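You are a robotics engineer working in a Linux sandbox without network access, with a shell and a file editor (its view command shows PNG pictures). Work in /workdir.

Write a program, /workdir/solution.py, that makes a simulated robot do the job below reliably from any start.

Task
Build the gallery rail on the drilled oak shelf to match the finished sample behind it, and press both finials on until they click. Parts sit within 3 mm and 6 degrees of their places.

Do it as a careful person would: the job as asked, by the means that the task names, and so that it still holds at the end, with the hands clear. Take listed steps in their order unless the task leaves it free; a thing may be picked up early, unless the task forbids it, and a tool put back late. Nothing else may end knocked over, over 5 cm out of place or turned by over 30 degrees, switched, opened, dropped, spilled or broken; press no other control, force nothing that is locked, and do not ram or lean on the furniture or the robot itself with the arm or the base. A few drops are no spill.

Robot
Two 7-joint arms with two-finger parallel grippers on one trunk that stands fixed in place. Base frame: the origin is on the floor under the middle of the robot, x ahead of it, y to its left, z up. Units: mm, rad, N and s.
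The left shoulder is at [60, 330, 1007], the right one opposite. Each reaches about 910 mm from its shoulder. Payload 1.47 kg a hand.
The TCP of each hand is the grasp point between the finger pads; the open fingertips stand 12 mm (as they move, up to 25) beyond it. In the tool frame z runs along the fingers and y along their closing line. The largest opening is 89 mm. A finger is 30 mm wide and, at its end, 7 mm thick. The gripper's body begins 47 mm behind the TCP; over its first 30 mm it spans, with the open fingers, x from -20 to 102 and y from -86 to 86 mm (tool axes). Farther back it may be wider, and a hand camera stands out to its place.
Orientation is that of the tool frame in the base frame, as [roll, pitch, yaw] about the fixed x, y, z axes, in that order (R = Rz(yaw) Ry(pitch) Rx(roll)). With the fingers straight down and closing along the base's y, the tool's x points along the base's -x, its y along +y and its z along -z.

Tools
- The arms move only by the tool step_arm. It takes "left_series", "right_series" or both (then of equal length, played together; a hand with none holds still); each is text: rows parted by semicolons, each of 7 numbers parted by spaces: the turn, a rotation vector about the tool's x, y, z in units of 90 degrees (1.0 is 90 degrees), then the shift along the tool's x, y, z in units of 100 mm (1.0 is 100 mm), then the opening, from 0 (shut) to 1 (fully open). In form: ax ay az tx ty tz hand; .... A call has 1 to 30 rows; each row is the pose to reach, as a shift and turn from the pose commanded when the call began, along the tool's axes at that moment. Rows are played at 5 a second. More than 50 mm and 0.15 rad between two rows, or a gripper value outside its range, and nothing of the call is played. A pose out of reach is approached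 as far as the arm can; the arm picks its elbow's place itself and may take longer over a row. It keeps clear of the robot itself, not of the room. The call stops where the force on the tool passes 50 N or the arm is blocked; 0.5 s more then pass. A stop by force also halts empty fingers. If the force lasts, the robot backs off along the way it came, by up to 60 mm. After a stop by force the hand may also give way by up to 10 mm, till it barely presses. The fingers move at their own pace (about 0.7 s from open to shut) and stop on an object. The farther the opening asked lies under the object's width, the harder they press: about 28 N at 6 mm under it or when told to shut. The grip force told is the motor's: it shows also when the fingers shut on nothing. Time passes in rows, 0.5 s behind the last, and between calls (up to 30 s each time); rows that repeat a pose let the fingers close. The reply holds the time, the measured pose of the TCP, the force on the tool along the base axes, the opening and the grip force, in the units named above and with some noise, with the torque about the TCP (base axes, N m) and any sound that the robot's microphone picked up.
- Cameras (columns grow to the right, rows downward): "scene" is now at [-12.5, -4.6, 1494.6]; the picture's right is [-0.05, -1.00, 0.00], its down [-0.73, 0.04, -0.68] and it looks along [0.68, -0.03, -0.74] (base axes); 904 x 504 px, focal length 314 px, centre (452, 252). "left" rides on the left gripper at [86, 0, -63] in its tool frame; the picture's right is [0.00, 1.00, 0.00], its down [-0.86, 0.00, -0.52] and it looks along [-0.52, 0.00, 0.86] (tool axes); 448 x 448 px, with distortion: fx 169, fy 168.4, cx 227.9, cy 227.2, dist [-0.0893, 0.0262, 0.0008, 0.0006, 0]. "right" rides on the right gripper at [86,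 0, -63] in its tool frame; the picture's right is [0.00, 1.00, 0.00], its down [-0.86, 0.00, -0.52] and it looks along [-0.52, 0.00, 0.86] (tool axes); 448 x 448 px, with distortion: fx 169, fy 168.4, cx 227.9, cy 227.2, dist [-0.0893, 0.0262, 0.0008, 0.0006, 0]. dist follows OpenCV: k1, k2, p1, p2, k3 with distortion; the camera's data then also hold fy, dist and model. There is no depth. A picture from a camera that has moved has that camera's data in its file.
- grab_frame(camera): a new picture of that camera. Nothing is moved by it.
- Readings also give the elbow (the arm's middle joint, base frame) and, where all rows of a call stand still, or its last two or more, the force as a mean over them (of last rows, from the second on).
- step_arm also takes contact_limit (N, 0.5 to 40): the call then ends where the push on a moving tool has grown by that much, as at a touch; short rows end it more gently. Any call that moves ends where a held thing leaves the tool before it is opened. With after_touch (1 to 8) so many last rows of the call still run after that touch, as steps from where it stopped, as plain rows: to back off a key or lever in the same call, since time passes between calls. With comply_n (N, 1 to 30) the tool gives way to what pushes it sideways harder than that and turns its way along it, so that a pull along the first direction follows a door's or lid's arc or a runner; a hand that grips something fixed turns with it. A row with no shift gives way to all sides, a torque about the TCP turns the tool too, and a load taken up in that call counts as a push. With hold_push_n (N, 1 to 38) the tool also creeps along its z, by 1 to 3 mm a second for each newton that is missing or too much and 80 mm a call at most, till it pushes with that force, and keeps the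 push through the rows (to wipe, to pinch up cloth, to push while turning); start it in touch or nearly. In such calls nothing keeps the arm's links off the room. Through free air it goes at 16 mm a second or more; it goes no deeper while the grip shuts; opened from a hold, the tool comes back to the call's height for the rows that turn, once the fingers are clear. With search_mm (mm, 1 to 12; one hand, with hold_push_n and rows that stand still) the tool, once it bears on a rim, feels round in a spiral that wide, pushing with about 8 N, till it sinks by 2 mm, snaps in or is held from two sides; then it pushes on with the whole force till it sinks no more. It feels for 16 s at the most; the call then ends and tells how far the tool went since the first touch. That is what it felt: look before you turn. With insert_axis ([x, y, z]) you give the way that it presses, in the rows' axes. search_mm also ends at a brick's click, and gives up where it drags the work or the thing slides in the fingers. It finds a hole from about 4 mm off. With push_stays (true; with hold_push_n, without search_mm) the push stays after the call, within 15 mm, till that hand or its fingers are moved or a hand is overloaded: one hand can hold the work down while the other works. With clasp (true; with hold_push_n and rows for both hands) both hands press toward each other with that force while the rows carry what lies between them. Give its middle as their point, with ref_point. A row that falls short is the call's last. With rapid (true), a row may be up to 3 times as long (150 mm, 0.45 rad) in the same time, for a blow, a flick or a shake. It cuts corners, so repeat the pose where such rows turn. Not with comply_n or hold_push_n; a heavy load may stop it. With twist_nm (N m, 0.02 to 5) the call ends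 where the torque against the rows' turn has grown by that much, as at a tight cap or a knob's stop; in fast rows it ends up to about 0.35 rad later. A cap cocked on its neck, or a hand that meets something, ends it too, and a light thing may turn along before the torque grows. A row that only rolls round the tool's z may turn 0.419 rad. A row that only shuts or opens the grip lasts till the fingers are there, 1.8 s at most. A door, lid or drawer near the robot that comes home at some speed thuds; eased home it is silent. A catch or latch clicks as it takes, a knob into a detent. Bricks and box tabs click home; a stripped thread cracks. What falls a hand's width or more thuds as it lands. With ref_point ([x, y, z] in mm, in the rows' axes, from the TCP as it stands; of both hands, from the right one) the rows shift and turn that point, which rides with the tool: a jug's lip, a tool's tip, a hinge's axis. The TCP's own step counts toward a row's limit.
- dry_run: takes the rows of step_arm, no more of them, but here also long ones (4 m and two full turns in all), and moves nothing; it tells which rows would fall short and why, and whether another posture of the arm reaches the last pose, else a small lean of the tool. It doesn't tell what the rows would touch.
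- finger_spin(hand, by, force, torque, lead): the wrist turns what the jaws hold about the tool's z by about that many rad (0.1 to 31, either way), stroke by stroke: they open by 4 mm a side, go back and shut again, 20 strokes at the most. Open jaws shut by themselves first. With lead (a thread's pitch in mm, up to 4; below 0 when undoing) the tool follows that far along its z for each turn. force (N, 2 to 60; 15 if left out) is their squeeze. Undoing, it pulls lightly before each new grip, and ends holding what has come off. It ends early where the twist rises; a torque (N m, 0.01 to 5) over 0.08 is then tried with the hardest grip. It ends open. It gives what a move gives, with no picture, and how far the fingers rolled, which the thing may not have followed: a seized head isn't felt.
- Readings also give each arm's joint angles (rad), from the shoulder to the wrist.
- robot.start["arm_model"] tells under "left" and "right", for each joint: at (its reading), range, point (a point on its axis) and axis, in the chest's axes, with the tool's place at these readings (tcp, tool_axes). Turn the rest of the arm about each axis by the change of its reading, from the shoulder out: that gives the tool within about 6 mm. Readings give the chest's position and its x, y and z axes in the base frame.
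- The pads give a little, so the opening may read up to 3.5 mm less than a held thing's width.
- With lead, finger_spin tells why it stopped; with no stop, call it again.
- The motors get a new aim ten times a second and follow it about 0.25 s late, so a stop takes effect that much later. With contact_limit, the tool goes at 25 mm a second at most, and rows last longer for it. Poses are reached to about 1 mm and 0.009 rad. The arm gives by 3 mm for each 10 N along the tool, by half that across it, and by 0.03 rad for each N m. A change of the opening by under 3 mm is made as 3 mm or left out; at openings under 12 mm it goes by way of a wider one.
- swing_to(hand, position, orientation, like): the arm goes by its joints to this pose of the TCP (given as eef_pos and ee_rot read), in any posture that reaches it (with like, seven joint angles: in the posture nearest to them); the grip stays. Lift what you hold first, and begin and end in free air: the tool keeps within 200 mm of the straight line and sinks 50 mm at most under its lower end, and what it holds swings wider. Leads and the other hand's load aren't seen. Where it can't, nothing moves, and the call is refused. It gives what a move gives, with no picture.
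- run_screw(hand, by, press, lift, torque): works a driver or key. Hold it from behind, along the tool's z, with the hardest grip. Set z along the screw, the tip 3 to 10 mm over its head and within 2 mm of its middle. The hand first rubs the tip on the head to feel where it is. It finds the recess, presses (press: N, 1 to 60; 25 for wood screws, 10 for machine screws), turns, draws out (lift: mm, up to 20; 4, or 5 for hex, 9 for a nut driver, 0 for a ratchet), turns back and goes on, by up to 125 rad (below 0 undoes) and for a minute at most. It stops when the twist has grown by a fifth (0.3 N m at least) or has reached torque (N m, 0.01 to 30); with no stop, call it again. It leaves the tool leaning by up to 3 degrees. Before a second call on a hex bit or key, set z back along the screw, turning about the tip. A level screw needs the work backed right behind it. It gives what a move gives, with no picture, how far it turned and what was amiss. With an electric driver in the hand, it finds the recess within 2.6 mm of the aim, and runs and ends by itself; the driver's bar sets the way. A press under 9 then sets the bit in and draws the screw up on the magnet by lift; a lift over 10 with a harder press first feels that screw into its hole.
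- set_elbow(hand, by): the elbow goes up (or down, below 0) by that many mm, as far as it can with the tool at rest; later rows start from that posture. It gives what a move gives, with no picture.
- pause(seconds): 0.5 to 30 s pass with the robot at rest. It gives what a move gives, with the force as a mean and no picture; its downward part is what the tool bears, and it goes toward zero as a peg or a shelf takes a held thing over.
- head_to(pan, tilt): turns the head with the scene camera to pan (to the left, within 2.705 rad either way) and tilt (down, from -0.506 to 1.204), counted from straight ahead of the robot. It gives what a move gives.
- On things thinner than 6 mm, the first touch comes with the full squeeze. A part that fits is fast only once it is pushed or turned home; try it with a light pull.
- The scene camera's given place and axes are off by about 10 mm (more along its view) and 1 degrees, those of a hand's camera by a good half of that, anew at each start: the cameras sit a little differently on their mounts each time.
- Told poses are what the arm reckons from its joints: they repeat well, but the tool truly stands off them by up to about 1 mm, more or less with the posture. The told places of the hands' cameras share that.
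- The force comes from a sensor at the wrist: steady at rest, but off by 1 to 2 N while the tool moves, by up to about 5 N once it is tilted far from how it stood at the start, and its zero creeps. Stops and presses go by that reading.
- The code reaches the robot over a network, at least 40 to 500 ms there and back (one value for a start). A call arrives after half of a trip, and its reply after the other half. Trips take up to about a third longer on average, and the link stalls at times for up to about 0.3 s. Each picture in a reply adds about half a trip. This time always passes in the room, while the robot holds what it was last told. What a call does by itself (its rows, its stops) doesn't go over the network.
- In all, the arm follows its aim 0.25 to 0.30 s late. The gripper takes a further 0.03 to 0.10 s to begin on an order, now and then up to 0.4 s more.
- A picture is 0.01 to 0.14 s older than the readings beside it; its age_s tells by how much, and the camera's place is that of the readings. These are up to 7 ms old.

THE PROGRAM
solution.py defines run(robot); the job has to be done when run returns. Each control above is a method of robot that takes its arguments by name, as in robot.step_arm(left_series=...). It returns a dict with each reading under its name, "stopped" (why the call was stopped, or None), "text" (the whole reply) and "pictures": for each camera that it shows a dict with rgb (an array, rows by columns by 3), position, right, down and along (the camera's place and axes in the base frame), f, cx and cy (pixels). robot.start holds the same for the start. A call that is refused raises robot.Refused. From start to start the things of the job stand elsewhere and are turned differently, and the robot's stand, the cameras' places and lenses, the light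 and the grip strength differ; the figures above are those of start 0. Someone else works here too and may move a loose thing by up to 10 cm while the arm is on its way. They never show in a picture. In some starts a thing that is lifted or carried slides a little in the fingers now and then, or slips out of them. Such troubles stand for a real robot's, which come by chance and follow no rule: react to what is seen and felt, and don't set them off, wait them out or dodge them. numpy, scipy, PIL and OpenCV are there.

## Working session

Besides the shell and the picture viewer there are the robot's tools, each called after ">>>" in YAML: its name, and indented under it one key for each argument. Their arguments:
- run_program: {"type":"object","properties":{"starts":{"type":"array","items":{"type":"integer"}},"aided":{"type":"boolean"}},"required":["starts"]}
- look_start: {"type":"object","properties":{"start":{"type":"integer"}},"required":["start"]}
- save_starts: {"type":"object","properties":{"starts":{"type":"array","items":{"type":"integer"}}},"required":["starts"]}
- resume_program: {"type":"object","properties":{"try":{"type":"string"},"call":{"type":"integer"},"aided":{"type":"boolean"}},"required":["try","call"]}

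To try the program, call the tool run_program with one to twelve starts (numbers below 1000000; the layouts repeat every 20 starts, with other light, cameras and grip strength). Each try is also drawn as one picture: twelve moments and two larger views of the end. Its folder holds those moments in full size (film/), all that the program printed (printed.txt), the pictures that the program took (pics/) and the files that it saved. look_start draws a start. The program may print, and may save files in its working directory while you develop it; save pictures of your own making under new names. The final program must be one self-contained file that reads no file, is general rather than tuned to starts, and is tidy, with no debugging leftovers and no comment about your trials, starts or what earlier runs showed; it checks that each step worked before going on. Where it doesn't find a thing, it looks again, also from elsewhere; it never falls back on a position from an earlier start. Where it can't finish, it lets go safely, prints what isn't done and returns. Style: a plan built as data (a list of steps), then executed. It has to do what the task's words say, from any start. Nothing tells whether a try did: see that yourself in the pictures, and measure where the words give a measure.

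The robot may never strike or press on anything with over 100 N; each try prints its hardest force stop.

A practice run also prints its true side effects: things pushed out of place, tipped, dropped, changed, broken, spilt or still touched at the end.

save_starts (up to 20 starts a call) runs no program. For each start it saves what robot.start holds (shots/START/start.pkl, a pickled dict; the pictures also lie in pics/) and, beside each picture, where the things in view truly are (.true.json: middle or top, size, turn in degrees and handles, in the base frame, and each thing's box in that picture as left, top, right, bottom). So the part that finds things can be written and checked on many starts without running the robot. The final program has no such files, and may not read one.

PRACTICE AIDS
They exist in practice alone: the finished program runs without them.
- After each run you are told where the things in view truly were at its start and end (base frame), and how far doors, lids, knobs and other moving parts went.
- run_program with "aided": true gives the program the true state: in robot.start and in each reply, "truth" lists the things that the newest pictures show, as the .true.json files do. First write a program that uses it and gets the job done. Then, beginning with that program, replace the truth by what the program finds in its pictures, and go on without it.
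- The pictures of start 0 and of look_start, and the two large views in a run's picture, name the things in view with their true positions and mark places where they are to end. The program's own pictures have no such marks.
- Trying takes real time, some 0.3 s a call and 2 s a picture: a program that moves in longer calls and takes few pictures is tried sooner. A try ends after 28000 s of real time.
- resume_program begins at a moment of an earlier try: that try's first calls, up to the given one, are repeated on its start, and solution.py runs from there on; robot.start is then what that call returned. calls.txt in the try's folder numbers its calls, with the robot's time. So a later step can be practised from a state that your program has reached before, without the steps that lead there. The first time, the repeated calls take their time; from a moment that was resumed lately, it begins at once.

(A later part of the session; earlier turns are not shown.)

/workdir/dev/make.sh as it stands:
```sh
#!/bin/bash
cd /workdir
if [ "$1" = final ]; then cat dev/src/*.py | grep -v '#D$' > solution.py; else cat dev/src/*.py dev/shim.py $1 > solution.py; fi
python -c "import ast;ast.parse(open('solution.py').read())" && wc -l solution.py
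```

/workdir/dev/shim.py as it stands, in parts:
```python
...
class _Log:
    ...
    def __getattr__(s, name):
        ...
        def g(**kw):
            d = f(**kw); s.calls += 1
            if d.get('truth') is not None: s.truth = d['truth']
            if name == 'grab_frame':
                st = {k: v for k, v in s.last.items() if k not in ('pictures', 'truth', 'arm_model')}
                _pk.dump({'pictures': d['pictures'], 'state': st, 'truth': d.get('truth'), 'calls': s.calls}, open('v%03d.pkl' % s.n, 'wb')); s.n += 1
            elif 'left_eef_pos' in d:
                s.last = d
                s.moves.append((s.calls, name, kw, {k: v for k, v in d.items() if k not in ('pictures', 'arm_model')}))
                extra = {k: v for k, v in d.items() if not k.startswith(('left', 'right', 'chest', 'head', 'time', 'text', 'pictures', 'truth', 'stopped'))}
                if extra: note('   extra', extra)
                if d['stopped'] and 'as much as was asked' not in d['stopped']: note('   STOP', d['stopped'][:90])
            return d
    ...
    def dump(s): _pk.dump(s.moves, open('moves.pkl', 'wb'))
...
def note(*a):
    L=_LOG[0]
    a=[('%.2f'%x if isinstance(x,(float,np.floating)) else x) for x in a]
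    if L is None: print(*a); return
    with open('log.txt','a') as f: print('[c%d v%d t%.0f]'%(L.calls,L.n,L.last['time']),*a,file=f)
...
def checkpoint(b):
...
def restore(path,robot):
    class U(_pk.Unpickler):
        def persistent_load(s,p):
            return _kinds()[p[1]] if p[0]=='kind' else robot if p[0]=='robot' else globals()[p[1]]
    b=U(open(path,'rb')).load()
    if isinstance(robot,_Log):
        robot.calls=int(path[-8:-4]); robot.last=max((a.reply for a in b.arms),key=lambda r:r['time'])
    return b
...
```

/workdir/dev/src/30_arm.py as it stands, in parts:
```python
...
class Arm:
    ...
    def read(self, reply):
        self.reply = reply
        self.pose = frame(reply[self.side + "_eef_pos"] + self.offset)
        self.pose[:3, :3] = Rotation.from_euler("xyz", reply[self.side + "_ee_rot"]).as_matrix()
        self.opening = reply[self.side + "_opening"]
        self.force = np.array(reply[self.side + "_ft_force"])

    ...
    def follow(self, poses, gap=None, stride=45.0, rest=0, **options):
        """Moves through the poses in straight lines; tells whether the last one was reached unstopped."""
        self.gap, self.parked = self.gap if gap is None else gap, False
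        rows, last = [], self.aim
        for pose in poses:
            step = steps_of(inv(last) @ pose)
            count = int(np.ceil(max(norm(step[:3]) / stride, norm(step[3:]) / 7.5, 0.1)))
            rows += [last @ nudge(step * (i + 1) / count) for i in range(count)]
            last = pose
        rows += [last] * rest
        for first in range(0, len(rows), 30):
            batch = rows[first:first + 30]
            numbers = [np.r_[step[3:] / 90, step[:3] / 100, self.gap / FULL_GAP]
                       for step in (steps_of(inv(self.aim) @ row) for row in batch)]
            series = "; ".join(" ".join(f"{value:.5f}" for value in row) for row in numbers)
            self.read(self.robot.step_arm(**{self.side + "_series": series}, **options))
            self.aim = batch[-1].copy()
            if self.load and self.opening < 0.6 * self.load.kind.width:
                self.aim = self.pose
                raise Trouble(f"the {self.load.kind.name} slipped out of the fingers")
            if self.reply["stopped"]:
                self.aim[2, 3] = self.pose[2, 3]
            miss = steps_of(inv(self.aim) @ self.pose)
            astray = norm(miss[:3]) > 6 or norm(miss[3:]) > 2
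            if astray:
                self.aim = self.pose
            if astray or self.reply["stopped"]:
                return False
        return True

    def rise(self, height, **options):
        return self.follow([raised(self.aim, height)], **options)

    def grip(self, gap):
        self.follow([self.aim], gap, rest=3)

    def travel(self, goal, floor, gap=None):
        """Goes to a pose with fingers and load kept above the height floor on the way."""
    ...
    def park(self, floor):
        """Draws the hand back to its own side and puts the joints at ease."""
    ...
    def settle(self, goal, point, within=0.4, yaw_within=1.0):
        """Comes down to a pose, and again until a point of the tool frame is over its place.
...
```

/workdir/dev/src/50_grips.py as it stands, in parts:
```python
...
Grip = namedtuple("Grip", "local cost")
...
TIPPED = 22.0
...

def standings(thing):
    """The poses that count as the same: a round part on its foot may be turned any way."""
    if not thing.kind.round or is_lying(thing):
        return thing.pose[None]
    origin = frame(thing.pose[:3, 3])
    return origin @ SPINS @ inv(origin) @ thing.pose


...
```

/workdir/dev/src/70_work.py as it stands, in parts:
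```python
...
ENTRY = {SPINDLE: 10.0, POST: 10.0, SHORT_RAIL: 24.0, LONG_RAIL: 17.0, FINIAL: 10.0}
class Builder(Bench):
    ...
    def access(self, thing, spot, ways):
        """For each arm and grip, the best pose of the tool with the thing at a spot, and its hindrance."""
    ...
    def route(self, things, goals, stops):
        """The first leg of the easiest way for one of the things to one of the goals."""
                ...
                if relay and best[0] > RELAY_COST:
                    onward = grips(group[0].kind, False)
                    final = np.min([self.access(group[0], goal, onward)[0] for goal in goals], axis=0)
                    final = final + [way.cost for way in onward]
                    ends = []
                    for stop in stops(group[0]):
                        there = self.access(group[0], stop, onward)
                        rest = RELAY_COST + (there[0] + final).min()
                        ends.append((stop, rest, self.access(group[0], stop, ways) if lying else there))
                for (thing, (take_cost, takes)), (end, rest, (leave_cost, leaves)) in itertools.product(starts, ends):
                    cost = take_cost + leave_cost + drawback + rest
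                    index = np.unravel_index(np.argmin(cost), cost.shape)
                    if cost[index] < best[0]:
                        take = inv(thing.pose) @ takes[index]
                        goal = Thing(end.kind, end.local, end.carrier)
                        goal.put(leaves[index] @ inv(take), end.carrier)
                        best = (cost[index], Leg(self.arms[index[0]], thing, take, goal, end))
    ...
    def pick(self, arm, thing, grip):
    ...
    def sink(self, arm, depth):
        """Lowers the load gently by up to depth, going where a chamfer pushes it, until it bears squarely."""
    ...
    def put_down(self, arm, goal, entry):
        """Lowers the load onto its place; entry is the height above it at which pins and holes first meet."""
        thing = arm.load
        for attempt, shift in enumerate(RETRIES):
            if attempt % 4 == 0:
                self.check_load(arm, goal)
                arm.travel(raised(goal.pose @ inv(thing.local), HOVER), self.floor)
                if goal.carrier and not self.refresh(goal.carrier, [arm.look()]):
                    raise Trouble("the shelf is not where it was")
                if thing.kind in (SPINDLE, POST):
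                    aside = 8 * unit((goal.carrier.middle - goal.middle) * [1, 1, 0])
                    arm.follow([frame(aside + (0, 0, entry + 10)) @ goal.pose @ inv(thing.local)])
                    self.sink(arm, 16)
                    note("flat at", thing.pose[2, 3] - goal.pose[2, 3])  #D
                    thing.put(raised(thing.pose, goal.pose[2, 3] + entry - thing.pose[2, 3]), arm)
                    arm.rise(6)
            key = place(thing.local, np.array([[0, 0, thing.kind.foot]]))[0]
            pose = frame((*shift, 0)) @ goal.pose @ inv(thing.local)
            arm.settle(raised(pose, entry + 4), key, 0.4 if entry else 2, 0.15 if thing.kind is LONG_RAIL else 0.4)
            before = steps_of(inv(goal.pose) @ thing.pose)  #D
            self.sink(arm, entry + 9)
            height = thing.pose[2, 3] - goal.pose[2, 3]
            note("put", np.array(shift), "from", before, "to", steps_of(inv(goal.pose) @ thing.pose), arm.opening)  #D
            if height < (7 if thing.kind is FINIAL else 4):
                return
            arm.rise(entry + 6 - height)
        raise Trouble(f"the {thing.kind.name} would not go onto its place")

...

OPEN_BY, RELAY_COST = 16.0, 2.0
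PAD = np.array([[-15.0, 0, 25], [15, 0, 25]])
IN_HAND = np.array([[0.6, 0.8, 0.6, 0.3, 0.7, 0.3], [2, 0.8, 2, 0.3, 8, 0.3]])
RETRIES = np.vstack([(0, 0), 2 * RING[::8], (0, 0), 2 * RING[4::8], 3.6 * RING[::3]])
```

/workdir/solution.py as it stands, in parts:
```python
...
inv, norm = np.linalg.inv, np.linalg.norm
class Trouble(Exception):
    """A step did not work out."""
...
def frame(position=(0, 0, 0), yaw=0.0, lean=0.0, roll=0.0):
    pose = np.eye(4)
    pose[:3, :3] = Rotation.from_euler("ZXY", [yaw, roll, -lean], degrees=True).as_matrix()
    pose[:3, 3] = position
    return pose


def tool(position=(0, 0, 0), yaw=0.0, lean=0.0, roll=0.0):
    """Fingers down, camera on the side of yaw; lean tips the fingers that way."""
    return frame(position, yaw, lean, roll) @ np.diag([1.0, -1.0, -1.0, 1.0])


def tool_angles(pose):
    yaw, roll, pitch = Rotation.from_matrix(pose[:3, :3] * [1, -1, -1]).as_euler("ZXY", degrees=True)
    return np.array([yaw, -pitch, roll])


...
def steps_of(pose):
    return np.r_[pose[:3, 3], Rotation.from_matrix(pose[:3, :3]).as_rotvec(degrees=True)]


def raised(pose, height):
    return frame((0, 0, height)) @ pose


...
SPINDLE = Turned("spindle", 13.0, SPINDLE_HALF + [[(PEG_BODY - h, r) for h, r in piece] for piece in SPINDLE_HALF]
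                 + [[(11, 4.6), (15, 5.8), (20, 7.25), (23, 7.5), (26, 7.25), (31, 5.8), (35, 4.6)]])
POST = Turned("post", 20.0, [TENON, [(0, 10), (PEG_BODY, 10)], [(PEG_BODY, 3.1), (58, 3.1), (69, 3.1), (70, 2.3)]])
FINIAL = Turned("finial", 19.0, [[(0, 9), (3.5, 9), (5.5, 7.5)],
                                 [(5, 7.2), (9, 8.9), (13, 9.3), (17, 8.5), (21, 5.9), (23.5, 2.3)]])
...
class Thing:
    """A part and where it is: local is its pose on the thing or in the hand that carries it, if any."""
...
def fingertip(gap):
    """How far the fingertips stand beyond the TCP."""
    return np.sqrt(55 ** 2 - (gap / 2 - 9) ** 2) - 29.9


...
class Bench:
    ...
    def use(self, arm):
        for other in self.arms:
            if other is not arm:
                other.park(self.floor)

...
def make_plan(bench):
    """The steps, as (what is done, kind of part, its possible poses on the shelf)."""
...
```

```bash
cd /workdir; for s in 0; do echo "#### $s"; sed -n '/lay a short/,$p' runs/015_start$s/log.txt | cut -c1-185; done; grep -c "put " runs/015_start0/log.txt; grep "flat\|put " runs/015_start0/log.txt | cut -c1-150 | head -30
```

```text
#### 0
[c342 v42 t513] ===== lay a short rail [   0. -180.   46.]
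[c342 v42 t513] route 0.03 right short rail [ 755.46 -305.66  746.6 ] [ 8.81 15.04  0.01] grip [ 3.51  0.   30.12] -> [ 745.28 -190.32  813.95] [ 0.07 15.02 -0.02] final
[c346 v43 t521] refresh short rail [-0.25 -0.33  0.07  0.    0.   -0.06] 0.99
[c351 v43 t527] gripped 20.10 [0.5 0.2 0.5] [ 0.34 -0.37  0.1  -0.08 -0.14 -0.07]
[c354 v44 t530] in hand [ 0.28 -0.13 -0.42  0.03 -0.06 -0.03] 0.96 at [  0. -60.   0.]
[c354 v44 t530] in hand [ 0.32 -0.13 -0.5   0.03 -0.01 -0.03] 0.96 at [  0. -60.   0.]
[c356 v45 t532] refresh shelf [ 0.19  0.21  0.    0.    0.   -0.01] 0.99
[c361 v45 t543]    sink -27.80 [-1.1  0.   3.4] [0.0, 0.11, 0.0]
[c361 v45 t543] put [0. 0.] from [ 0.09 -0.35 28.19  0.11 -0.08  0.03] to [ 0.32 -0.13  0.39  0.11  0.04  0.03] 20.10
[c363 v45 t546] ===== lay a short rail [  0. 180.  46.]
[c363 v45 t546] route 2.25 right short rail [ 716.65 -394.94  746.65] [-17.98  15.    -0.01] grip [-16.49   0.    30.12] -> [763.28 -10.12 767.88] [ 0.06 15.02 -0.02] relay
[c365 v46 t551] refresh short rail [-0.51 -0.08  0.04 -0.   -0.03  0.03] 0.98
[c369 v46 t556] gripped 20.10 [0.3 0.4 0.1] [ 0.35 -0.32  0.01  0.11  0.16 -0.07]
[c372 v47 t561] in hand [ 0.16 -0.16 -0.64 -0.05  0.24  0.07] 0.83 at [-12.   0.   0.]
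[c372 v47 t561] in hand [ 0.21 -0.16 -0.74 -0.04  0.29  0.07] 0.83 at [-12.   0.   0.]
[c374 v48 t562] refresh shelf [-0.16 -0.26 -0.01 -0.    0.    0.03] 0.99
[c378 v48 t568]    sink -3.70 [ 0.8 -0.2  3.3] [0.08, -0.09, 0.03]
[c378 v48 t568] put [0. 0.] from [-0.1  -0.13  3.44  0.11  0.04  0.08] to [ 0.82  0.54  0.31  0.22 -0.19  0.11] 20.10
[c380 v48 t571] route 0.11 left short rail [763.12 -10.37 767.87] [ 0.08 15.02 -0.02] grip [-36.49   0.    30.12] -> [744.84 169.62 813.79] [ 0.08 15.02 -0.02] final
[c384 v49 t581] refresh shelf [-0.25  0.14  0.01 -0.    0.    0.05] 0.99
[c384 v49 t581] refresh short rail [ 0.56  0.22 -0.37  0.   -0.    0.07] 0.97
[c389 v49 t588] gripped 20.10 [0.1 0.2 0.2] [-0.37  0.08  0.54  0.18  0.05  0.2 ]
[c392 v50 t591] in hand [ 0.07  0.26 -0.33  0.06  0.29 -0.07] 0.97 at [12. 60.  0.]
[c392 v50 t591] in hand [ 0.06  0.26 -0.34  0.06  0.3  -0.07] 0.97 at [12. 60.  0.]
[c394 v51 t593] refresh shelf [ 0.66  0.03  0.    0.    0.   -0.09] 0.99
[c398 v51 t603]    sink -27.80 [-0.7  0.4  3. ] [0.05, -0.18, 0.02]
[c398 v51 t603] put [0. 0.] from [-0.29 -0.36 27.45  0.04  0.28 -0.16] to [ 0.56 -0.57  0.38  0.04 -0.24 -0.04] 20.10
[c400 v51 t606] ===== lay the long rail [-62.   0.  46.]
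[c400 v51 t606] route 0.30 left long rail [561.77  -2.09 746.67] [-90.47  15.08  -0.01] grip [ 6.49  0.   30.12] -> [683.51 -10.25 813.85] [-89.96  15.02   0.02] final
[c402 v52 t612] refresh long rail [-0.56 -0.6   0.2   0.01  0.    0.07] 0.97
[c406 v52 t617] gripped 20.10 [ 0.3 -0.4  0.2] [-0.1   0.36 -0.25 -0.   -0.05  0.12]
[c409 v53 t620] in hand [-0.02  0.47 -0.16 -0.01 -0.11  0.06] 0.94 at [-72.  12.   0.]
[c409 v53 t620] in hand [-0.01  0.48 -0.18 -0.01 -0.12  0.05] 0.94 at [-72.  12.   0.]
[c411 v54 t622] refresh shelf [ 0.09  0.25  0.    0.    0.   -0.08] 0.99
[c416 v54 t631]    sink -14.40 [-0.7  0.   3.5] [0.08, 0.0, 0.01]
[c416 v54 t631] put [0. 0.] from [-0.29 -0.03 21.36  0.14 -0.07  0.06] to [-0.69 -0.43  7.06 -0.04 -0.07  0.11] 20.10
[c421 v54 t637]    sink -3.70 [-0.6  0.2  3.8] [0.12, 0.02, 0.0]
[c421 v54 t637] put [2. 0.] from [ 0.01 -1.76 20.76  0.08 -0.07  0.08] to [-0.09 -1.66 16.96  0.08 -0.07  0.08] 20.10
[c428 v54 t645]    sink -4.10 [0.3 0.  3.3] [0.05, -0.02, 0.0]
[c428 v54 t645] put [-1.    1.73] from [ 2.01  0.64 21.36  0.08 -0.07  0.08] to [ 1.61  1.17 16.96 -0.04 -0.07  0.11] 20.10
[c434 v54 t654]    sink -10.80 [-0.6  0.2  3.5] [0.08, -0.02, 0.0]
[c434 v54 t654] put [-1.   -1.73] from [-1.39  1.27 20.96  0.14 -0.07  0.06] to [-1.79  0.14 10.16  0.08 -0.07  0.08] 20.10
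[c437 v55 t656] in hand [-0.03  0.02 -0.02 -0.    0.    0.01] 0.96 at [-72.  12.   0.]
[c437 v55 t656] in hand [-0.03  0.01 -0.02 -0.    0.    0.01] 0.95 at [-72.  12.   0.]
[c439 v56 t658] refresh shelf [-0.22 -0.04 -0.   -0.    0.    0.02] 0.99
[c446 v56 t669]    sink -17.60 [-0.6  0.1  2.5] [-0.26, 0.01, -0.01]
[c446 v56 t669] put [0. 0.] from [ 0.24 -0.23 21.79 -0.04  0.05 -0.03] to [ 0.51 -0.26  3.94  0.07  0.51 -0.01] 20.10
[c448 v56 t672] ===== press a finial on [ -62. -180.   60.]
[c448 v56 t672] route 0.19 right finial [ 640.97 -312.15  752.79] [13.95 10.    0.01] grip [-4.29 -0.76 29.32] -> [ 683.31 -189.99  832.68] [39.98 10.02 -0.02] final
[c452 v57 t680] refresh finial [-0.36 -0.62 -0.17  0.    0.01  5.08] 0.97
[c456 v57 t687] gripped 18.00 [0.3 0.3 0.3] [-1.06  0.62 -0.37 -0.15  0.09 -0.39]
[c459 v58 t691] in hand [ 0.22  0.88  0.16 -0.04  0.01 -0.  ] 0.88 at [ 12. -12.   0.]
[c459 v58 t691] in hand [ 0.47  0.87 -0.06 -0.04 -0.26 -0.  ] 0.88 at [ 12. -12.   0.]
[c461 v59 t692] refresh shelf [0.13 0.01 0.   0.   0.   0.06] 1.00
[c468 v59 t703]    sink -6.10 [-0.5 -0.2  3. ] [0.03, 0.11, 0.01]
[c468 v59 t703] put [0. 0.] from [ 0.12  0.09 14.01 -0.25  0.14  0.2 ] to [ 0.81 -0.05  7.93 -0.29  0.02  0.19] 18.00
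[c474 v59 t710]    sink -4.20 [-0.3 -0.4  3.4] [-0.01, 0.11, 0.0]
[c474 v59 t710] put [2. 0.] from [ 1.6  -0.76 14.31 -0.25  0.14  0.2 ] to [ 2.17 -1.05 10.12 -0.23  0.03  0.2 ] 18.00
[c480 v59 t717]    sink -3.50 [-0.6 -0.2  2.6] [-0.01, 0.03, -0.01]
[c480 v59 t717] put [-1.    1.73] from [-0.06  2.17 14.31 -0.25  0.14  0.2 ] to [ 0.53  2.07 10.73 -0.29  0.02  0.19] 18.00
[c490 v59 t728]    sink -4.70 [0.7 0.3 2.8] [0.03, 0.09, 0.0]
[c490 v59 t728] put [-1.   -1.73] from [-1.6  -1.18 14.13 -0.23  0.03  0.2 ] to [-1.48 -0.97  9.13 -0.17 -0.02  0.21] 18.00
[c493 v60 t731] in hand [-0.01  0.26 -0.05 -0.03 -0.   -0.  ] 0.80 at [ 12. -12.   0.]
[c493 v60 t731] in hand [ 0.16  0.24 -0.22 -0.03 -0.19 -0.  ] 0.83 at [ 12. -12.   0.]
[c495 v61 t732] refresh shelf [ 0.28  0.03  0.   -0.   -0.   -0.01] 1.00
[c499 v61 t739]    sink -11.20 [ 0.1 -0.6  2.7] [-0.03, 0.09, 0.0]
[c499 v61 t739] put [0. 0.] from [-0.11  0.18 13.48  0.14  0.04  0.22] to [-0.12 -0.14  2.49  0.1  -0.08  0.21] 18.00
[c500 v61 t742] press 10 1.91 [0.4 0.2 0.4] 18.00 None
[c501 v61 t746] press 20 -2.71 [-0.5 -0.1  2.3] 17.70 None
[c502 v61 t750] press 30 -1.94 [-3.4 -0.8  4.9] 17.70 None
[c503 v61 t754] press 40 -2.57 [-18.   -4.7  36.8] 17.70 None
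[c505 v61 t758] ===== press a finial on [-62. 180.  60.]
[c505 v61 t758] route 0.18 left finial [ 597.64 -240.31  752.62] [-46.64  20.    -0.  ] grip [-4.88  5.82 30.71] -> [683.68 170.01 832.52] [-39.97  20.02  -0.02] final
[c509 v62 t766] refresh finial [-0.83 -0.38 -0.08  0.01 -0.01 -3.82] 0.96
[c513 v62 t772] gripped 18.00 [ 0.1 -0.5  0.2] [ 0.26  0.43 -0.01 -0.1  -0.    0.01]
[c516 v63 t778] in hand [ 0.2   0.34  0.13 -0.02  0.1  -0.  ] 0.48 at [-12.   0.   0.]
[c516 v63 t778] in hand [ 0.07 -0.   -0.16 -0.    2.77  0.  ] 0.49 at [-12.   0.   0.]
[c518 v64 t779] refresh shelf [-0.2  -0.   -0.   -0.   -0.   -0.03] 1.00
[c525 v64 t789]    sink -11.30 [-0.7  0.4  3. ] [0.06, -0.02, 0.03]
[c525 v64 t789] put [0. 0.] from [-0.16  0.25 13.61 -0.1   0.16  0.34] to [ 0.1   0.11  2.43 -0.12 -0.    0.32] 18.00
[c526 v64 t791] press 10 -0.36 [-0.2 -0.6  0.5] 18.00 None
[c527 v64 t795]    extra {'heard': 'snap'}
[c527 v64 t795] press 20 -4.06 [-1.7  0.   1.5] 17.70 snap
[c528 v64 t798]    extra {'heard': 'pop'}
[c528 v64 t798] press 30 -2.41 [ 1.4 -0.3  2.4] 17.70 pop
[c529 v64 t802] press 40 -3.20 [-11.7   2.9  36. ] 17.70 None
24
[c55 v15 t91] flat at 9.73
[c64 v15 t104] put [0. 0.] from [-0.21 -0.4  14.23  0.08 -0.19  0.21] to [ 0.02  0.33 -0.03  0.18 -0.24  0.21] 12.80
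[c83 v18 t138] flat at 10.25
[c102 v18 t161] put [0. 0.] from [-0.1   0.22 13.97 -0.13 -0.15  0.25] to [ 0.39  0.52 -0.1  -0.01 -0.18  0.3 ] 12.80
[c129 v21 t200] flat at 10.49
[c142 v21 t217] put [0. 0.] from [ 0.27 -0.23 13.18  0.21  0.13  0.04] to [-0.13  0.33  0.    0.06  0.13 -0.01] 19.60
[c162 v24 t248] flat at 10.10
[c169 v24 t258] put [0. 0.] from [-0.32 -0.37 13.68  0.04 -0.03 -0.2 ] to [ 0.05  0.11 -0.    0.12 -0.11 -0.26] 12.40
[c187 v27 t287] flat at 10.20
[c195 v27 t298] put [0. 0.] from [ 0.3  -0.11 13.8   0.14 -0.03 -0.12] to [-0.14 -1.04  0.08 -0.15 -0.02 -0.04] 12.40
[c215 v30 t328] flat at 10.13
[c232 v30 t350] put [0. 0.] from [-0.14 -0.37 13.8   0.01  0.26 -0.3 ] to [-1.47 -0.55  0.03  0.12  0.03 -0.16] 12.80
[c251 v33 t381] flat at 10.20
[c261 v33 t394] put [0. 0.] from [ 0.01  0.08 13.79 -0.17  0.24  0.17] to [ 0.17  0.2  -0.08  0.16  0.11  0.19] 12.40
[c279 v36 t422] flat at 9.87
[c289 v36 t435] put [0. 0.] from [-0.27  0.07 13.68 -0.3   0.22 -0.28] to [-0.42 -0.66  0.   -0.29  0.05 -0.32] 12.40
[c307 v39 t461] flat at 10.21
[c312 v39 t469] put [0. 0.] from [-0.38  0.14 13.4  -0.13 -0.19  0.04] to [ 0.49 -0.05  0.2  -0.07 -0.09  0.06] 12.80
[c329 v42 t496] flat at 9.99
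[c340 v42 t510] put [0. 0.] from [ 0.31 -0.15 14.    0.17 -0.05  0.17] to [-0.39 -0.29  0.    0.17 -0.05  0.17] 19.20
[c361 v45 t543] put [0. 0.] from [ 0.09 -0.35 28.19  0.11 -0.08  0.03] to [ 0.32 -0.13  0.39  0.11  0.04  0.03] 20.10
[c378 v48 t568] put [0. 0.] from [-0.1  -0.13  3.44  0.11  0.04  0.08] to [ 0.82  0.54  0.31  0.22 -0.19  0.11] 20.10
[c398 v51 t603] put [0. 0.] from [-0.29 -0.36 27.45  0.04  0.28 -0.16] to [ 0.56 -0.57  0.38  0.04 -0.24 -0.04] 20.10
[c416 v54 t631] put [0. 0.] from [-0.29 -0.03 21.36  0.14 -0.07  0.06] to [-0.69 -0.43  7.06 -0.04 -0.07  0.11] 20.10
[c421 v54 t637] put [2. 0.] from [ 0.01 -1.76 20.76  0.08 -0.07  0.08] to [-0.09 -1.66 16.96  0.08 -0.07  0.08] 20.10
[c428 v54 t645] put [-1.    1.73] from [ 2.01  0.64 21.36  0.08 -0.07  0.08] to [ 1.61  1.17 16.96 -0.04 -0.07  0.11] 20.10
[c434 v54 t654] put [-1.   -1.73] from [-1.39  1.27 20.96  0.14 -0.07  0.06] to [-1.79  0.14 10.16  0.08 -0.07  0.08] 20.10
[c446 v56 t669] put [0. 0.] from [ 0.24 -0.23 21.79 -0.04  0.05 -0.03] to [ 0.51 -0.26  3.94  0.07  0.51 -0.01] 20.10
[c468 v59 t703] put [0. 0.] from [ 0.12  0.09 14.01 -0.25  0.14  0.2 ] to [ 0.81 -0.05  7.93 -0.29  0.02  0.19] 18.00
[c474 v59 t710] put [2. 0.] from [ 1.6  -0.76 14.31 -0.25  0.14  0.2 ] to [ 2.17 -1.05 10.12 -0.23  0.03  0.2 ] 18.00
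```

View /workdir/runs/015_start0/film.png

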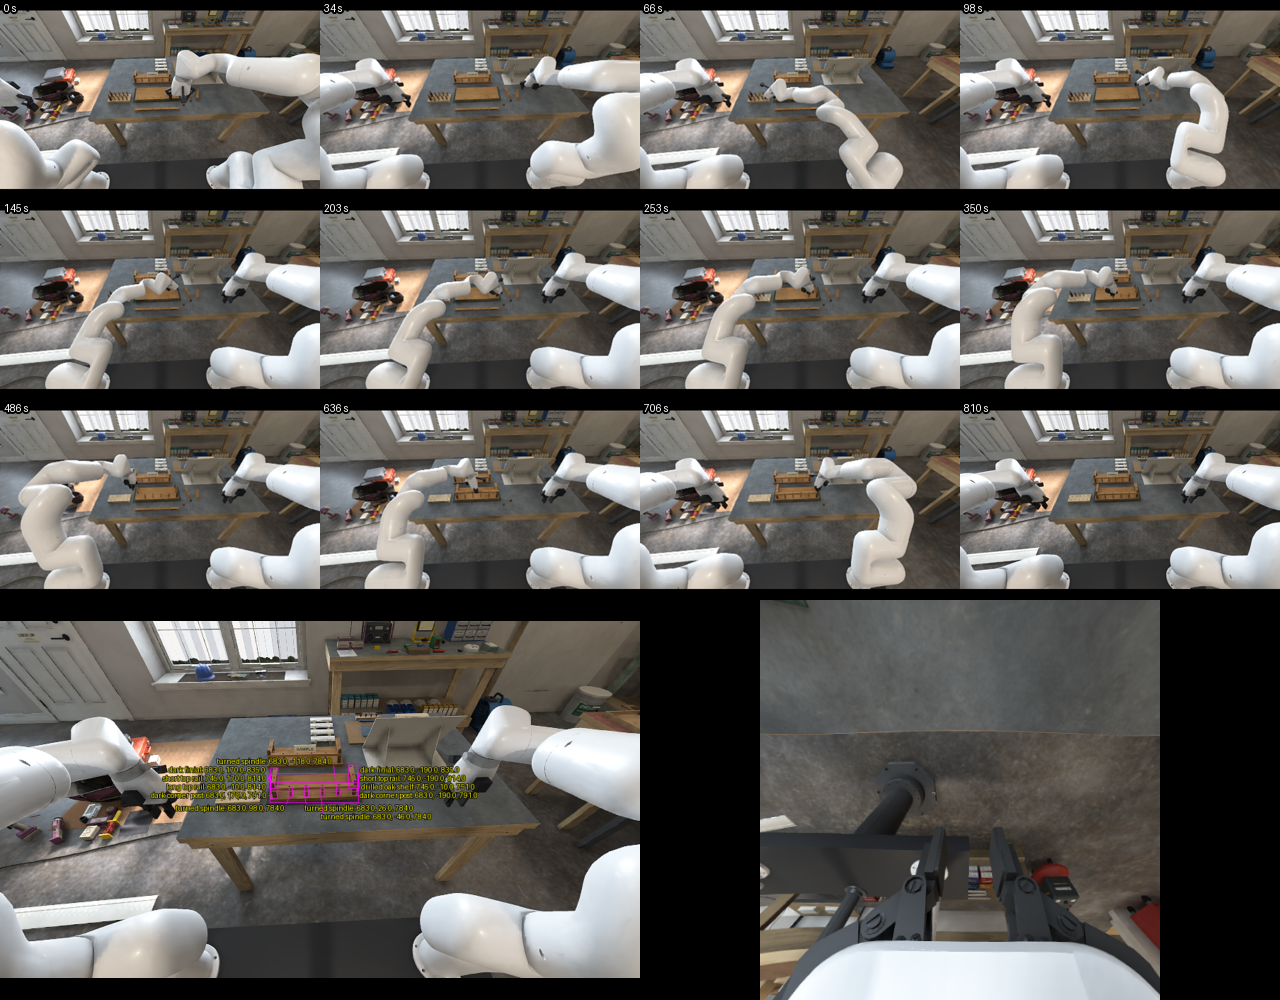

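```bash
cd /workdir; sed -n '/lay a short/,$p' runs/015_start3/log.txt | grep -v "refresh\|gripped" | cut -c1-185; echo; grep "route\|put " runs/015_start3/log.txt | cut -c1-170 | head -24; sed -n '/c55 /,/c142 /p' runs/015_start0/log.txt | grep sink | cut -c1-100
```

```text
[c376 v45 t583] ===== lay a short rail [   0. -180.   46.]
[c376 v45 t583] route 2.70 right short rail [ 762.96 -343.1   747.74] [29.8  15.02 -0.01] grip [-36.49  -0.    30.12] -> [713.71  67.79 768.09] [68.6  14.96  0.01] relay
[c388 v47 t605] in hand [-0.2   0.49 -0.43  0.04  0.15 -0.24] 0.88 at [-48.  60.   0.]
[c388 v47 t605] in hand [-0.21  0.49 -0.44  0.04  0.16 -0.24] 0.87 at [-48.  60.   0.]
[c394 v48 t614]    sink -4.00 [0.2 0.3 3.1] [0.04, 0.08, 0.03]
[c394 v48 t614] put [0. 0.] from [ 0.58 -0.06  4.21 -0.05 -0.08 -0.22] to [ 0.68 -0.08 -0.23 -0.11 -0.02 -0.12] 20.20
[c396 v48 t617] route 0.55 left short rail [714.17  67.12 768.09] [-111.33    0.04   -0.01] grip [10.    0.   27.09] -> [702.35 174.59 814.02] [ 8.67 -0.03 -0.03] final
[c407 v50 t638] in hand [ 0.47  0.98  0.33 -0.01 -0.24 -0.02] 0.84 at [48. 84.  0.]
[c407 v50 t638] in hand [ 0.48  0.98  0.34 -0.01 -0.27 -0.02] 0.85 at [48. 84.  0.]
[c414 v51 t652]    sink -27.50 [-0.4  0.2  3. ] [0.01, 0.19, 0.0]
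[c414 v51 t652] put [0. 0.] from [-0.02  0.28 28.05  0.1   0.21 -0.02] to [-0.51  0.46  0.51  0.09 -0.02 -0.07] 20.20
[c416 v51 t654] ===== lay a short rail [  0. 180.  46.]
[c416 v51 t654] route 2.83 right short rail [ 739.45 -262.53  747.09] [179.1   -0.07  -0.  ] grip [10.   -0.   27.09] -> [ 756.26 -181.    814.26] [ 8.6  -0.03 -0.03] final
[c429 v53 t682] in hand [-0.19  0.27 -0.58 -0.02  0.   -0.07] 0.95 at [-12. -72.   0.]
[c429 v53 t682] in hand [-0.19  0.27 -0.59 -0.02  0.   -0.07] 0.96 at [-12. -72.   0.]
[c435 v54 t697]    sink -28.70 [-0.2  0.2  2.8] [-0.01, 0.15, -0.01]
[c435 v54 t697] put [0. 0.] from [-0.09  0.42 28.76 -0.02  0.07 -0.15] to [ 0.14  0.38  0.04 -0.02 -0.05 -0.15] 20.20
[c437 v54 t700] ===== lay the long rail [-62.   0.  46.]
[c437 v54 t700] route 1.70 left long rail [551.72  -7.71 746.9 ] [-100.23   45.05   -0.01] grip [43.14  0.   30.35] -> [790.33   6.42 814.12] [-81.28  45.04  -0.03] final
[c448 v56 t719] in hand [-0.14  0.47  1.23  0.11  0.14 -0.11] 0.95 at [-168.  -48.    0.]
[c448 v56 t719] in hand [-0.45  0.48  1.72  0.12  0.28 -0.11] 0.96 at [-168.  -48.    0.]
[c456 v57 t731]    sink -11.00 [ 0.  -0.2  3.6] [0.04, 0.02, -0.01]
[c456 v57 t731] put [0. 0.] from [ 0.16  0.03 21.35  0.11 -0.13 -0.07] to [-0.71 -0.11 10.17 -0.02  0.16 -0.11] 20.20
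[c461 v57 t738]    sink -4.90 [-0.2 -0.1  3.5] [0.14, 0.07, -0.03]
[c461 v57 t738] put [2. 0.] from [-0.63 -1.92 21.28  0.02  0.04 -0.09] to [ 0.26 -2.26 16.24 -0.02 -0.01 -0.11] 20.20
[c466 v57 t744]    sink -4.70 [-0.7  0.   3.2] [0.09, 0.04, 0.0]
[c466 v57 t744] put [-1.    1.73] from [ 1.78  1.04 20.87  0.02  0.16 -0.09] to [ 1.44  0.99 16.08 -0.02  0.05 -0.11] 20.20
[c471 v57 t752]    sink -9.90 [ 0.4 -0.4  3.5] [0.11, 0.05, 0.01]
[c471 v57 t752] put [-1.   -1.73] from [-1.36  1.29 20.68  0.07  0.04 -0.14] to [-1.55  0.79 10.62 -0.02  0.1  -0.05] 20.20
[c474 v58 t755] in hand [-0.04 -0.01  0.37 -0.04 -1.    0.03] 0.96 at [-168.  -36.    0.]
[c474 v58 t755] in hand [-0.04 -0.02  0.41 -0.04 -1.    0.03] 0.96 at [-168.  -36.    0.]
[c482 v59 t768]    sink -18.10 [-0.3 -0.3  3.4] [0.09, 0.08, -0.02]
[c482 v59 t768] put [0. 0.] from [-0.34  0.3  21.82 -0.02  0.08  0.04] to [-0.21 -0.02  3.03 -0.02 -0.04  0.04] 20.20
[c484 v59 t770] ===== press a finial on [ -62. -180.   60.]
[c484 v59 t770] route 0.27 left finial [ 556.28 -226.01  752.29] [-61.88  10.    -0.01] grip [-1.49  4.09 29.32] -> [763.28 184.4  832.77] [-51.41  10.03   0.03] final
[c494 v61 t786] in hand [ 0.1   1.09  0.08  0.01 -0.02  0.  ] 0.59 at [  0. -12.   0.]
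[c494 v61 t786] in hand [ 0.4   1.08 -0.14  0.01 -0.77  0.  ] 0.59 at [  0. -12.   0.]
[c502 v62 t799]    sink -11.50 [-0.5  0.3  2.8] [-0.02, 0.03, 0.0]
[c502 v62 t799] put [0. 0.] from [ 0.2  -0.37 13.46  0.02 -0.09 -0.15] to [ 0.41 -0.5   1.56  0.06 -0.2  -0.08] 18.40
[c503 v62 t801] press 10 1.50 [ 0.  -0.2  1.1] 18.40 None
[c504 v62 t805] press 20 -0.46 [-0.2  0.   2. ] 18.40 None
[c505 v62 t810] press 30 -1.01 [-7.7  1.  30.1] 18.40 None
[c506 v62 t813]    extra {'stops so far': '1, the hardest at 52 N'}
[c506 v62 t813]    STOP stopped in row 13 (left hand): the force on the tool passed its limit at 52 N (the reading
[c506 v62 t813] press 40 -0.12 [-2.2  0.4  4.3] 18.40 None
[c507 v62 t815]    extra {'stops so far': '1, the hardest at 52 N'}
[c508 v62 t816]    extra {'stops so far': '1, the hardest at 52 N'}
[c508 v62 t816] ===== press a finial on [-62. 180.  60.]
[c508 v62 t816] route 0.54 right finial [ 554.48 -266.43  752.86] [-50.4  20.    0. ] grip [-4.89  5.82 30.71] -> [ 817.54 -170.9   832.98] [18.71 20.03  0.03] final
[c509 v62 t818]    extra {'stops so far': '1, the hardest at 52 N'}
[c510 v62 t821]    extra {'stops so far': '1, the hardest at 52 N'}
[c511 v62 t825]    extra {'stops so far': '1, the hardest at 52 N'}
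[c513 v63 t826]    extra {'stops so far': '1, the hardest at 52 N'}
[c514 v63 t827]    extra {'stops so far': '1, the hardest at 52 N'}
[c515 v63 t829]    extra {'stops so far': '1, the hardest at 52 N'}
[c516 v63 t831]    extra {'stops so far': '1, the hardest at 52 N'}
[c517 v63 t832]    extra {'stops so far': '1, the hardest at 52 N'}
[c518 v63 t835]    extra {'stops so far': '1, the hardest at 52 N'}
[c519 v64 t835] in hand [ 0.11  0.47  0.07 -0.04  0.07 -0.01] 0.92 at [ 12. -48.   0.]
[c519 v64 t835] in hand [-0.05  0.47  0.12 -0.04  0.82 -0.01] 0.92 at [ 12. -48.   0.]
[c520 v64 t837]    extra {'stops so far': '1, the hardest at 52 N'}
[c522 v65 t839]    extra {'stops so far': '1, the hardest at 52 N'}
[c523 v65 t840]    extra {'stops so far': '1, the hardest at 52 N'}
[c524 v65 t841]    extra {'stops so far': '1, the hardest at 52 N'}
[c525 v65 t843]    extra {'stops so far': '1, the hardest at 52 N'}
[c526 v65 t845]    extra {'stops so far': '1, the hardest at 52 N'}
[c526 v65 t845]    sink -8.40 [-0.1 -0.2  0. ] [0.09, 0.04, 0.04]
[c527 v65 t847]    extra {'stops so far': '1, the hardest at 52 N'}
[c528 v65 t848]    extra {'stops so far': '1, the hardest at 52 N'}
[c528 v65 t848]    sink -12.30 [-0.1 -0.3  2.5] [0.08, 0.08, 0.05]
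[c528 v65 t848] put [0. 0.] from [ 0.3   0.   14.48  0.    0.03  0.16] to [ 0.36 -0.43  1.88 -0.04 -0.01  0.16] 18.40
[c529 v65 t851]    extra {'stops so far': '1, the hardest at 52 N'}
[c529 v65 t851] press 10 1.96 [ 0.5 -0.6  0.4] 18.40 None
[c530 v65 t855]    extra {'heard': 'snap', 'stops so far': '1, the hardest at 52 N'}
[c530 v65 t855] press 20 0.24 [-0.7 -0.8  2.1] 18.40 snap
[c531 v65 t859]    extra {'stops so far': '1, the hardest at 52 N'}
[c531 v65 t859] press 30 -0.47 [-2.   0.5 23.4] 18.40 None
[c532 v65 t863]    extra {'stops so far': '2, the hardest at 52 N'}
[c532 v65 t863]    STOP stopped in row 17 (right hand): the arm was blocked (hand on something outside); the comma
[c532 v65 t863] press 40 -0.30 [-2.8 -1.6  3.6] 18.40 None
[c533 v65 t866]    extra {'stops so far': '2, the hardest at 52 N'}
[c534 v65 t867]    extra {'stops so far': '2, the hardest at 52 N'}
[c535 v65 t869]    extra {'stops so far': '2, the hardest at 52 N'}
[c536 v65 t872]    extra {'stops so far': '2, the hardest at 52 N'}

[c30 v12 t53] route 0.68 left spindle [675.8  313.43 781.49] [59.99 27.   -0.  ] grip [-5.69 -9.85 55.31] -> [ 696.55 -189.75  784.34] [-41.43  27.02   0.03] final
[c60 v15 t106] put [0. 0.] from [ 0.35  0.26 14.5   0.1   0.03  0.14] to [ 0.73 -0.59  0.    0.1   0.03  0.14] 13.00
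[c62 v15 t109] route 2.27 left post [675.57 457.03 788.49] [60.05  5.   -0.  ] grip [-1.09 -1.9  49.  ] -> [642.95 166.3  791.19] [-11.41   5.02   0.03] relay
[c96 v18 t160] put [0. 0.] from [ 0.38 -0.03 14.09  0.13 -0.18  0.01] to [-0.04  0.    0.2   0.36 -0.24 -0.04] 19.10
[c98 v18 t163] route 0.07 right post [642.78 166.21 791.14] [38.54 19.99  0.03] grip [ 2.94 -8.02 47.58] -> [ 816.87 -171.68  791.28] [ 8.54 20.02  0.03] final
[c143 v21 t225] put [0. 0.] from [-0.05 -0.15 13.8  -0.23  0.3  -0.15] to [-0.27 -0.7   0.05  0.    0.49 -0.11] 19.40
[c145 v21 t228] route 1.72 left spindle [723.95 313.23 781.5 ] [50.12 41.   -0.  ] grip [-10.56 -12.59  51.9 ] -> [ 755.97 -181.35  784.22] [-21.47  41.03   0.03] final
[c169 v24 t268] put [0. 0.] from [-0.14 -0.08 13.68 -0.08  0.03 -0.12] to [ 0.62  0.24  0.1  -0.04 -0.01 -0.12] 13.00
[c171 v24 t271] route 1.65 left spindle [724.01 348.79 781.5 ] [69.98 41.   -0.  ] grip [ -5.62 -15.44  51.9 ] -> [ 806.09 -100.19  784.15] [-41.51  41.03   0.03] final
[c192 v27 t308] put [0. 0.] from [ 0.05  0.01 14.57  0.02 -0.25 -0.08] to [-0.18  0.53 -0.1   0.13 -0.29 -0.08] 13.00
[c194 v27 t312] route 0.56 left spindle [723.6  384.96 781.5 ] [70.1 27.  -0. ] grip [ -3.89 -10.69  55.31] -> [795.32 -29.3  784.11] [-21.48  27.03   0.03] final
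[c219 v30 t353] put [0. 0.] from [ 0.23 -0.2  13.79 -0.09 -0.05 -0.13] to [ 0.22 -0.3  -0.01 -0.09 -0.05 -0.01] 13.00
[c221 v30 t356] route 0.23 left spindle [675.8  348.98 781.54] [50. 20. -0.] grip [-5.51 -6.56 56.53] -> [784.92  41.8  784.07] [-21.37  20.03   0.03] final
[c247 v33 t397] put [0. 0.] from [-0.19  0.16 13.78  0.01 -0.    0.05] to [-0.51 -0.48 -0.22  0.01 -0.    0.11] 13.00
[c249 v33 t400] route 0.11 left spindle [675.87 385.12 781.53] [49.99 12.   -0.  ] grip [-3.35 -3.99 57.5 ] -> [774.36 112.93 784.07] [-21.47  12.03   0.03] final
[c278 v36 t443] put [0. 0.] from [-0.35 -0.07 13.19 -0.08  0.13  0.08] to [ 0.02 -0.49  0.    0.05  0.11  0.09] 13.00
[c280 v36 t446] route 0.00 left spindle [675.77 421.12 781.53] [10.06 12.   -0.01] grip [-5.13 -0.9  57.5 ] -> [643.31 166.39 784.1 ] [-11.54  12.03   0.03] final
[c304 v39 t480] put [0. 0.] from [-0.01  0.26 14.1  -0.21 -0.11  0.02] to [-0.48  0.05  0.02 -0.06 -0.26  0.05] 12.20
[c306 v39 t483] route 0.13 left post [724.07 457.41 788.54] [70.02 12.   -0.01] grip [-1.79 -4.91 48.54] -> [763.15 183.99 791.  ] [-21.42  12.03   0.03] final
[c346 v42 t539] put [0. 0.] from [ 0.76 -0.13 13.79 -0.18  0.24  0.09] to [0.3  0.1  0.02 0.11 0.2  0.1 ] 19.40
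[c348 v42 t542] route 0.00 left spindle [723.88 421.01 781.57] [10.06 12.   -0.01] grip [-5.13 -0.9  57.5 ] -> [702.15 174.98 784.03] [-11.46  12.03   0.03] final
[c374 v45 t580] put [0. 0.] from [ 0.37 -0.1  13.5   0.01 -0.13  0.  ] to [ 0.5  -0.1  -0.08  0.05 -0.35  0.  ] 13.00
[c376 v45 t583] route 2.70 right short rail [ 762.96 -343.1   747.74] [29.8  15.02 -0.01] grip [-36.49  -0.    30.12] -> [713.71  67.79 768.09] [68.6  14.96  0.01] relay
[c394 v48 t614] put [0. 0.] from [ 0.58 -0.06  4.21 -0.05 -0.08 -0.22] to [ 0.68 -0.08 -0.23 -0.11 -0.02 -0.12] 20.20
[c64 v15 t104]    sink -14.20 [-0.9 -0.4  3.2] [-0.04, 0.09, 0.02]
[c83 v18 t138]    sink -10.20 [-0.7  0.4  2.9] [0.0, 0.04, -0.03]
[c97 v18 t154]    sink -6.70 [ 0.2 -0.3  0.1] [0.04, 0.02, -0.02]
[c99 v18 t158]    sink -13.80 [-0.3 -1.3  2.9] [-0.03, 0.01, -0.03]
[c102 v18 t161]    sink -13.80 [-0.6  0.   3. ] [0.03, 0.01, -0.02]
[c119 v21 t189]    sink -8.80 [-1.1  0.2  3. ] [0.01, 0.04, -0.02]
[c122 v21 t192]    sink -9.00 [-0.8  0.9  3.5] [0.0, 0.05, -0.03]
[c125 v21 t196]    sink -8.80 [-0.9  1.   3.4] [0.0, 0.04, -0.03]
[c128 v21 t199]    sink -8.80 [-1.   1.   3.3] [-0.01, 0.02, -0.03]
[c134 v21 t206]    sink -4.60 [-1.1  1.1  2.4] [0.03, 0.01, -0.01]
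[c137 v21 t210]    sink -6.10 [ 0.3  0.2 -0.3] [-0.01, 0.02, -0.02]
[c139 v21 t213]    sink -13.50 [-2.4  1.9  3.4] [0.07, 0.11, 0.0]
[c142 v21 t217]    sink -13.60 [-0.8  0.5  2.9] [0.01, 0.01, 0.0]
```

```bash
cd /workdir
python - <<'E'
p='dev/src/70_work.py'; s=open(p).read()
old=s[s.index("            height = thing.pose[2, 3] - goal.pose[2, 3]\n            note(\"put\""):s.index("OPEN_BY, RELAY_COST")]
new='''            for wiggle in WIGGLES + [None]:
                height = thing.pose[2, 3] - goal.pose[2, 3]
                note("put", np.array(shift), "from", before, "to", steps_of(inv(goal.pose) @ thing.pose), arm.opening)  #D
                if height < 4:
                    return
                if wiggle is None or height > entry - 1.8:
                    break
                arm.follow([frame((*wiggle, 3)) @ arm.aim])
                self.sink(arm, height + 6)
            arm.rise(entry + 6 - height)
        raise Trouble(f"the {thing.kind.name} would not go onto its place")

    def let_go(self, arm, spot):
        thing, arm.load = arm.load, None
        thing.local, thing.carrier = spot.local, spot.carrier
        arm.aim[2, 3] = arm.pose[2, 3]
        arm.grip(thing.kind.width + OPEN_BY)
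        arm.rise(45)

    def bring(self, kind, goals, done):
        """Brings a part of a kind that is not yet done to one of the goal poses on the shelf."""
        goals = [Thing(kind, goal, self.shelf) for goal in goals]
        things = [thing for thing in self.things if thing.kind is kind and thing not in done]
        for _ in range(4):
            leg = self.route(things, goals, self.stops)
            final = leg.leave in goals
            self.pick(leg.arm, leg.thing, leg.take)
            self.put_down(leg.arm, leg.goal, ENTRY[kind] if final or kind in (SPINDLE, POST) else 0.0)
            self.let_go(leg.arm, leg.leave)
            things = [leg.thing]
            if final and kind is FINIAL:
                self.press(leg.thing)
            if final:
                return leg.thing
        raise Trouble(f"the {kind.name} did not reach its place")

    def press(self, finial):
        """Presses on a finial's top with the shut fingers, yielding sideways, until it clicks."""
        leans = np.arange(0, 41, 5)
        ways = [Grip(tool((0, 0, 17), 0, lean) @ frame((0, 0, -7 - fingertip(0))), 0.0) for lean in leans]
        cost, poses = self.access(finial, finial, ways)
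        index = np.unravel_index(np.argmin(cost + (leans / 25) ** 2), cost.shape)
        arm, pose = self.arms[index[0]], poses[index]
        self.use(arm)
        arm.travel(raised(pose, 30), self.floor, 0)
        arm.settle(raised(pose, 7), PAD.mean(axis=0), 0.8)
        arm.follow([arm.aim], rest=2)
        zero, clicked = arm.force, False
        while not clicked and arm.aim[2, 3] > pose[2, 3] - 40 and arm.force[2] - zero[2] < 44:
            push = arm.force - zero
            moved = arm.follow([frame((*0.25 * push[:2], -3 if push[2] < 30 else -1.5)) @ arm.aim], rest=2)
            clicked = any(sound in arm.reply.get("heard", "") for sound in ("snap", "click"))
            note("press", tool_angles(pose), arm.aim[2, 3] - pose[2, 3], arm.pose[:3, 3] - pose[:3, 3], arm.force - zero, arm.opening)  #D
            if not moved:
                break
        arm.follow([raised(pose, 5), raised(pose, 40)], stride=10)
        if not clicked:
            raise Trouble("a finial did not click")


'''
s=s.replace(old,new)
s=s.replace("RETRIES = ","WIGGLES = [(1, 0), (-1, 1), (-1, -1), (1, -1)]\nRETRIES = ")
s=s.replace("""                        ends.append((stop, rest, self.access(group[0], stop, ways) if lying else there))""","""                        if lying:
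                            there = self.access(group[0], tipped(stop) if stop.kind is FINIAL else stop, ways)
                        ends.append((stop, rest, there))""")
open(p,'w').write(s)
p='dev/src/50_grips.py'; s=open(p).read()
s=s.replace("def standings(thing):",'''def tipped(thing):
    """A finial leaning on the rim of its foot, from where it rights itself."""
    return Thing(thing.kind, thing.pose @ frame((0, 0, thing.kind.radius * np.sin(np.radians(TIPPED))), 0, -TIPPED))


def standings(thing):''')
open(p,'w').write(s)
p='dev/src/30_arm.py'; s=open(p).read()
s=s.replace("astray = norm(miss[:3]) > 6 or norm(miss[3:]) > 2","astray = (norm(miss[:3]) > 6 or norm(miss[3:]) > 2) and norm(self.force) < 7")
open(p,'w').write(s)
p='dev/shim.py'; s=open(p).read()
s=s.replace("'truth', 'stopped'))}","'truth', 'stop'))}")
open(p,'w').write(s)
E
cat > dev/t_res.py <<'E'

def run(robot):
    robot = _Log(robot)
    builder = restore(CK, robot); done = builder.done
    try:
        for name, kind, goals in make_plan(builder)[len(done):]:
            note("=====", name, goals[0][:3, 3]); checkpoint(builder)
            done.append(builder.bring(kind, goals, done))
    except Trouble as trouble:
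        print("Not done:", trouble, [a.reply['stopped'] for a in builder.arms])
    else:
        for arm in builder.arms:
            arm.park(builder.floor)
    finally:
        robot.dump()
E
ls runs/015_start3/ck* | tail -4; dev/make.sh dev/t_res.py; echo "CK='/workdir/runs/015_start3/ck0437.pkl'" >> solution.py
```

```text
runs/015_start3/ck0416.pkl
runs/015_start3/ck0437.pkl
runs/015_start3/ck0484.pkl
runs/015_start3/ck0508.pkl
1132 solution.py
```

>>> resume_program:
  try: "015_start3"
  call: 437
  aided: true

```text
start 3: the program ran to its end; ended at 862 s after 104 calls; force stops 0; side effects: none; picture: runs/016_start3/film.png
truly, at the start (base frame, mm): drilled oak shelf middle [729.0, -3.0, 751.0], turned 99.0 degrees; turned spindle middle [676.0, 421.0, 781.0], turned -90.0 degrees; turned spindle middle [676.0, 385.0, 781.0], turned -90.0 degrees; turned spindle middle [676.0, 349.0, 781.0], turned -90.0 degrees; turned spindle middle [676.0, 313.0, 781.0], turned -90.0 degrees; turned spindle middle [724.0, 421.0, 781.0], turned -90.0 degrees; turned spindle middle [724.0, 385.0, 781.0], turned -90.0 degrees; turned spindle middle [724.0, 349.0, 781.0], turned -90.0 degrees; turned spindle middle [724.0, 313.0, 781.0], turned -90.0 degrees; dark corner post middle [676.0, 457.0, 788.0], turned -90.0 degrees; short top rail middle [739.0, -263.0, 747.0], turned -91.0 degrees; dark corner post middle [724.0, 457.0, 788.0], turned -90.0 degrees; short top rail middle [763.0, -344.0, 747.0], turned -60.0 degrees; long top rail middle [551.0, -8.0, 747.0], turned -100.0 degrees; dark finial middle [556.0, -226.0, 752.0], turned -85.0 degrees; dark finial middle [554.0, -267.0, 752.0], turned -83.0 degrees
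truly, at the end (base frame, mm): drilled oak shelf middle [729.0, -3.0, 751.0], turned 99.0 degrees; turned spindle middle [643.0, 166.0, 784.0], turned -113.0 degrees; turned spindle middle [774.0, 113.0, 784.0], turned -160.0 degrees; turned spindle middle [785.0, 42.0, 784.0], turned -160.0 degrees; turned spindle middle [697.0, -190.0, 784.0], turned 169.0 degrees; turned spindle middle [702.0, 175.0, 784.0], turned -112.0 degrees; turned spindle middle [796.0, -30.0, 784.0], turned 178.0 degrees; turned spindle middle [807.0, -101.0, 784.0], turned 158.0 degrees; turned spindle middle [756.0, -181.0, 784.0], turned -160.0 degrees; dark corner post middle [817.0, -172.0, 791.0], turned 170.0 degrees; short top rail middle [756.0, -181.0, 814.0], turned 99.0 degrees; dark corner post middle [764.0, 184.0, 791.0], turned 179.0 degrees; short top rail middle [703.0, 175.0, 814.0], turned 98.0 degrees; long top rail middle [791.0, 6.0, 814.0], turned -81.0 degrees; dark finial middle [764.0, 184.0, 833.0], turned -77.0 degrees; dark finial middle [817.0, -172.0, 833.0], turned -15.0 degrees
```

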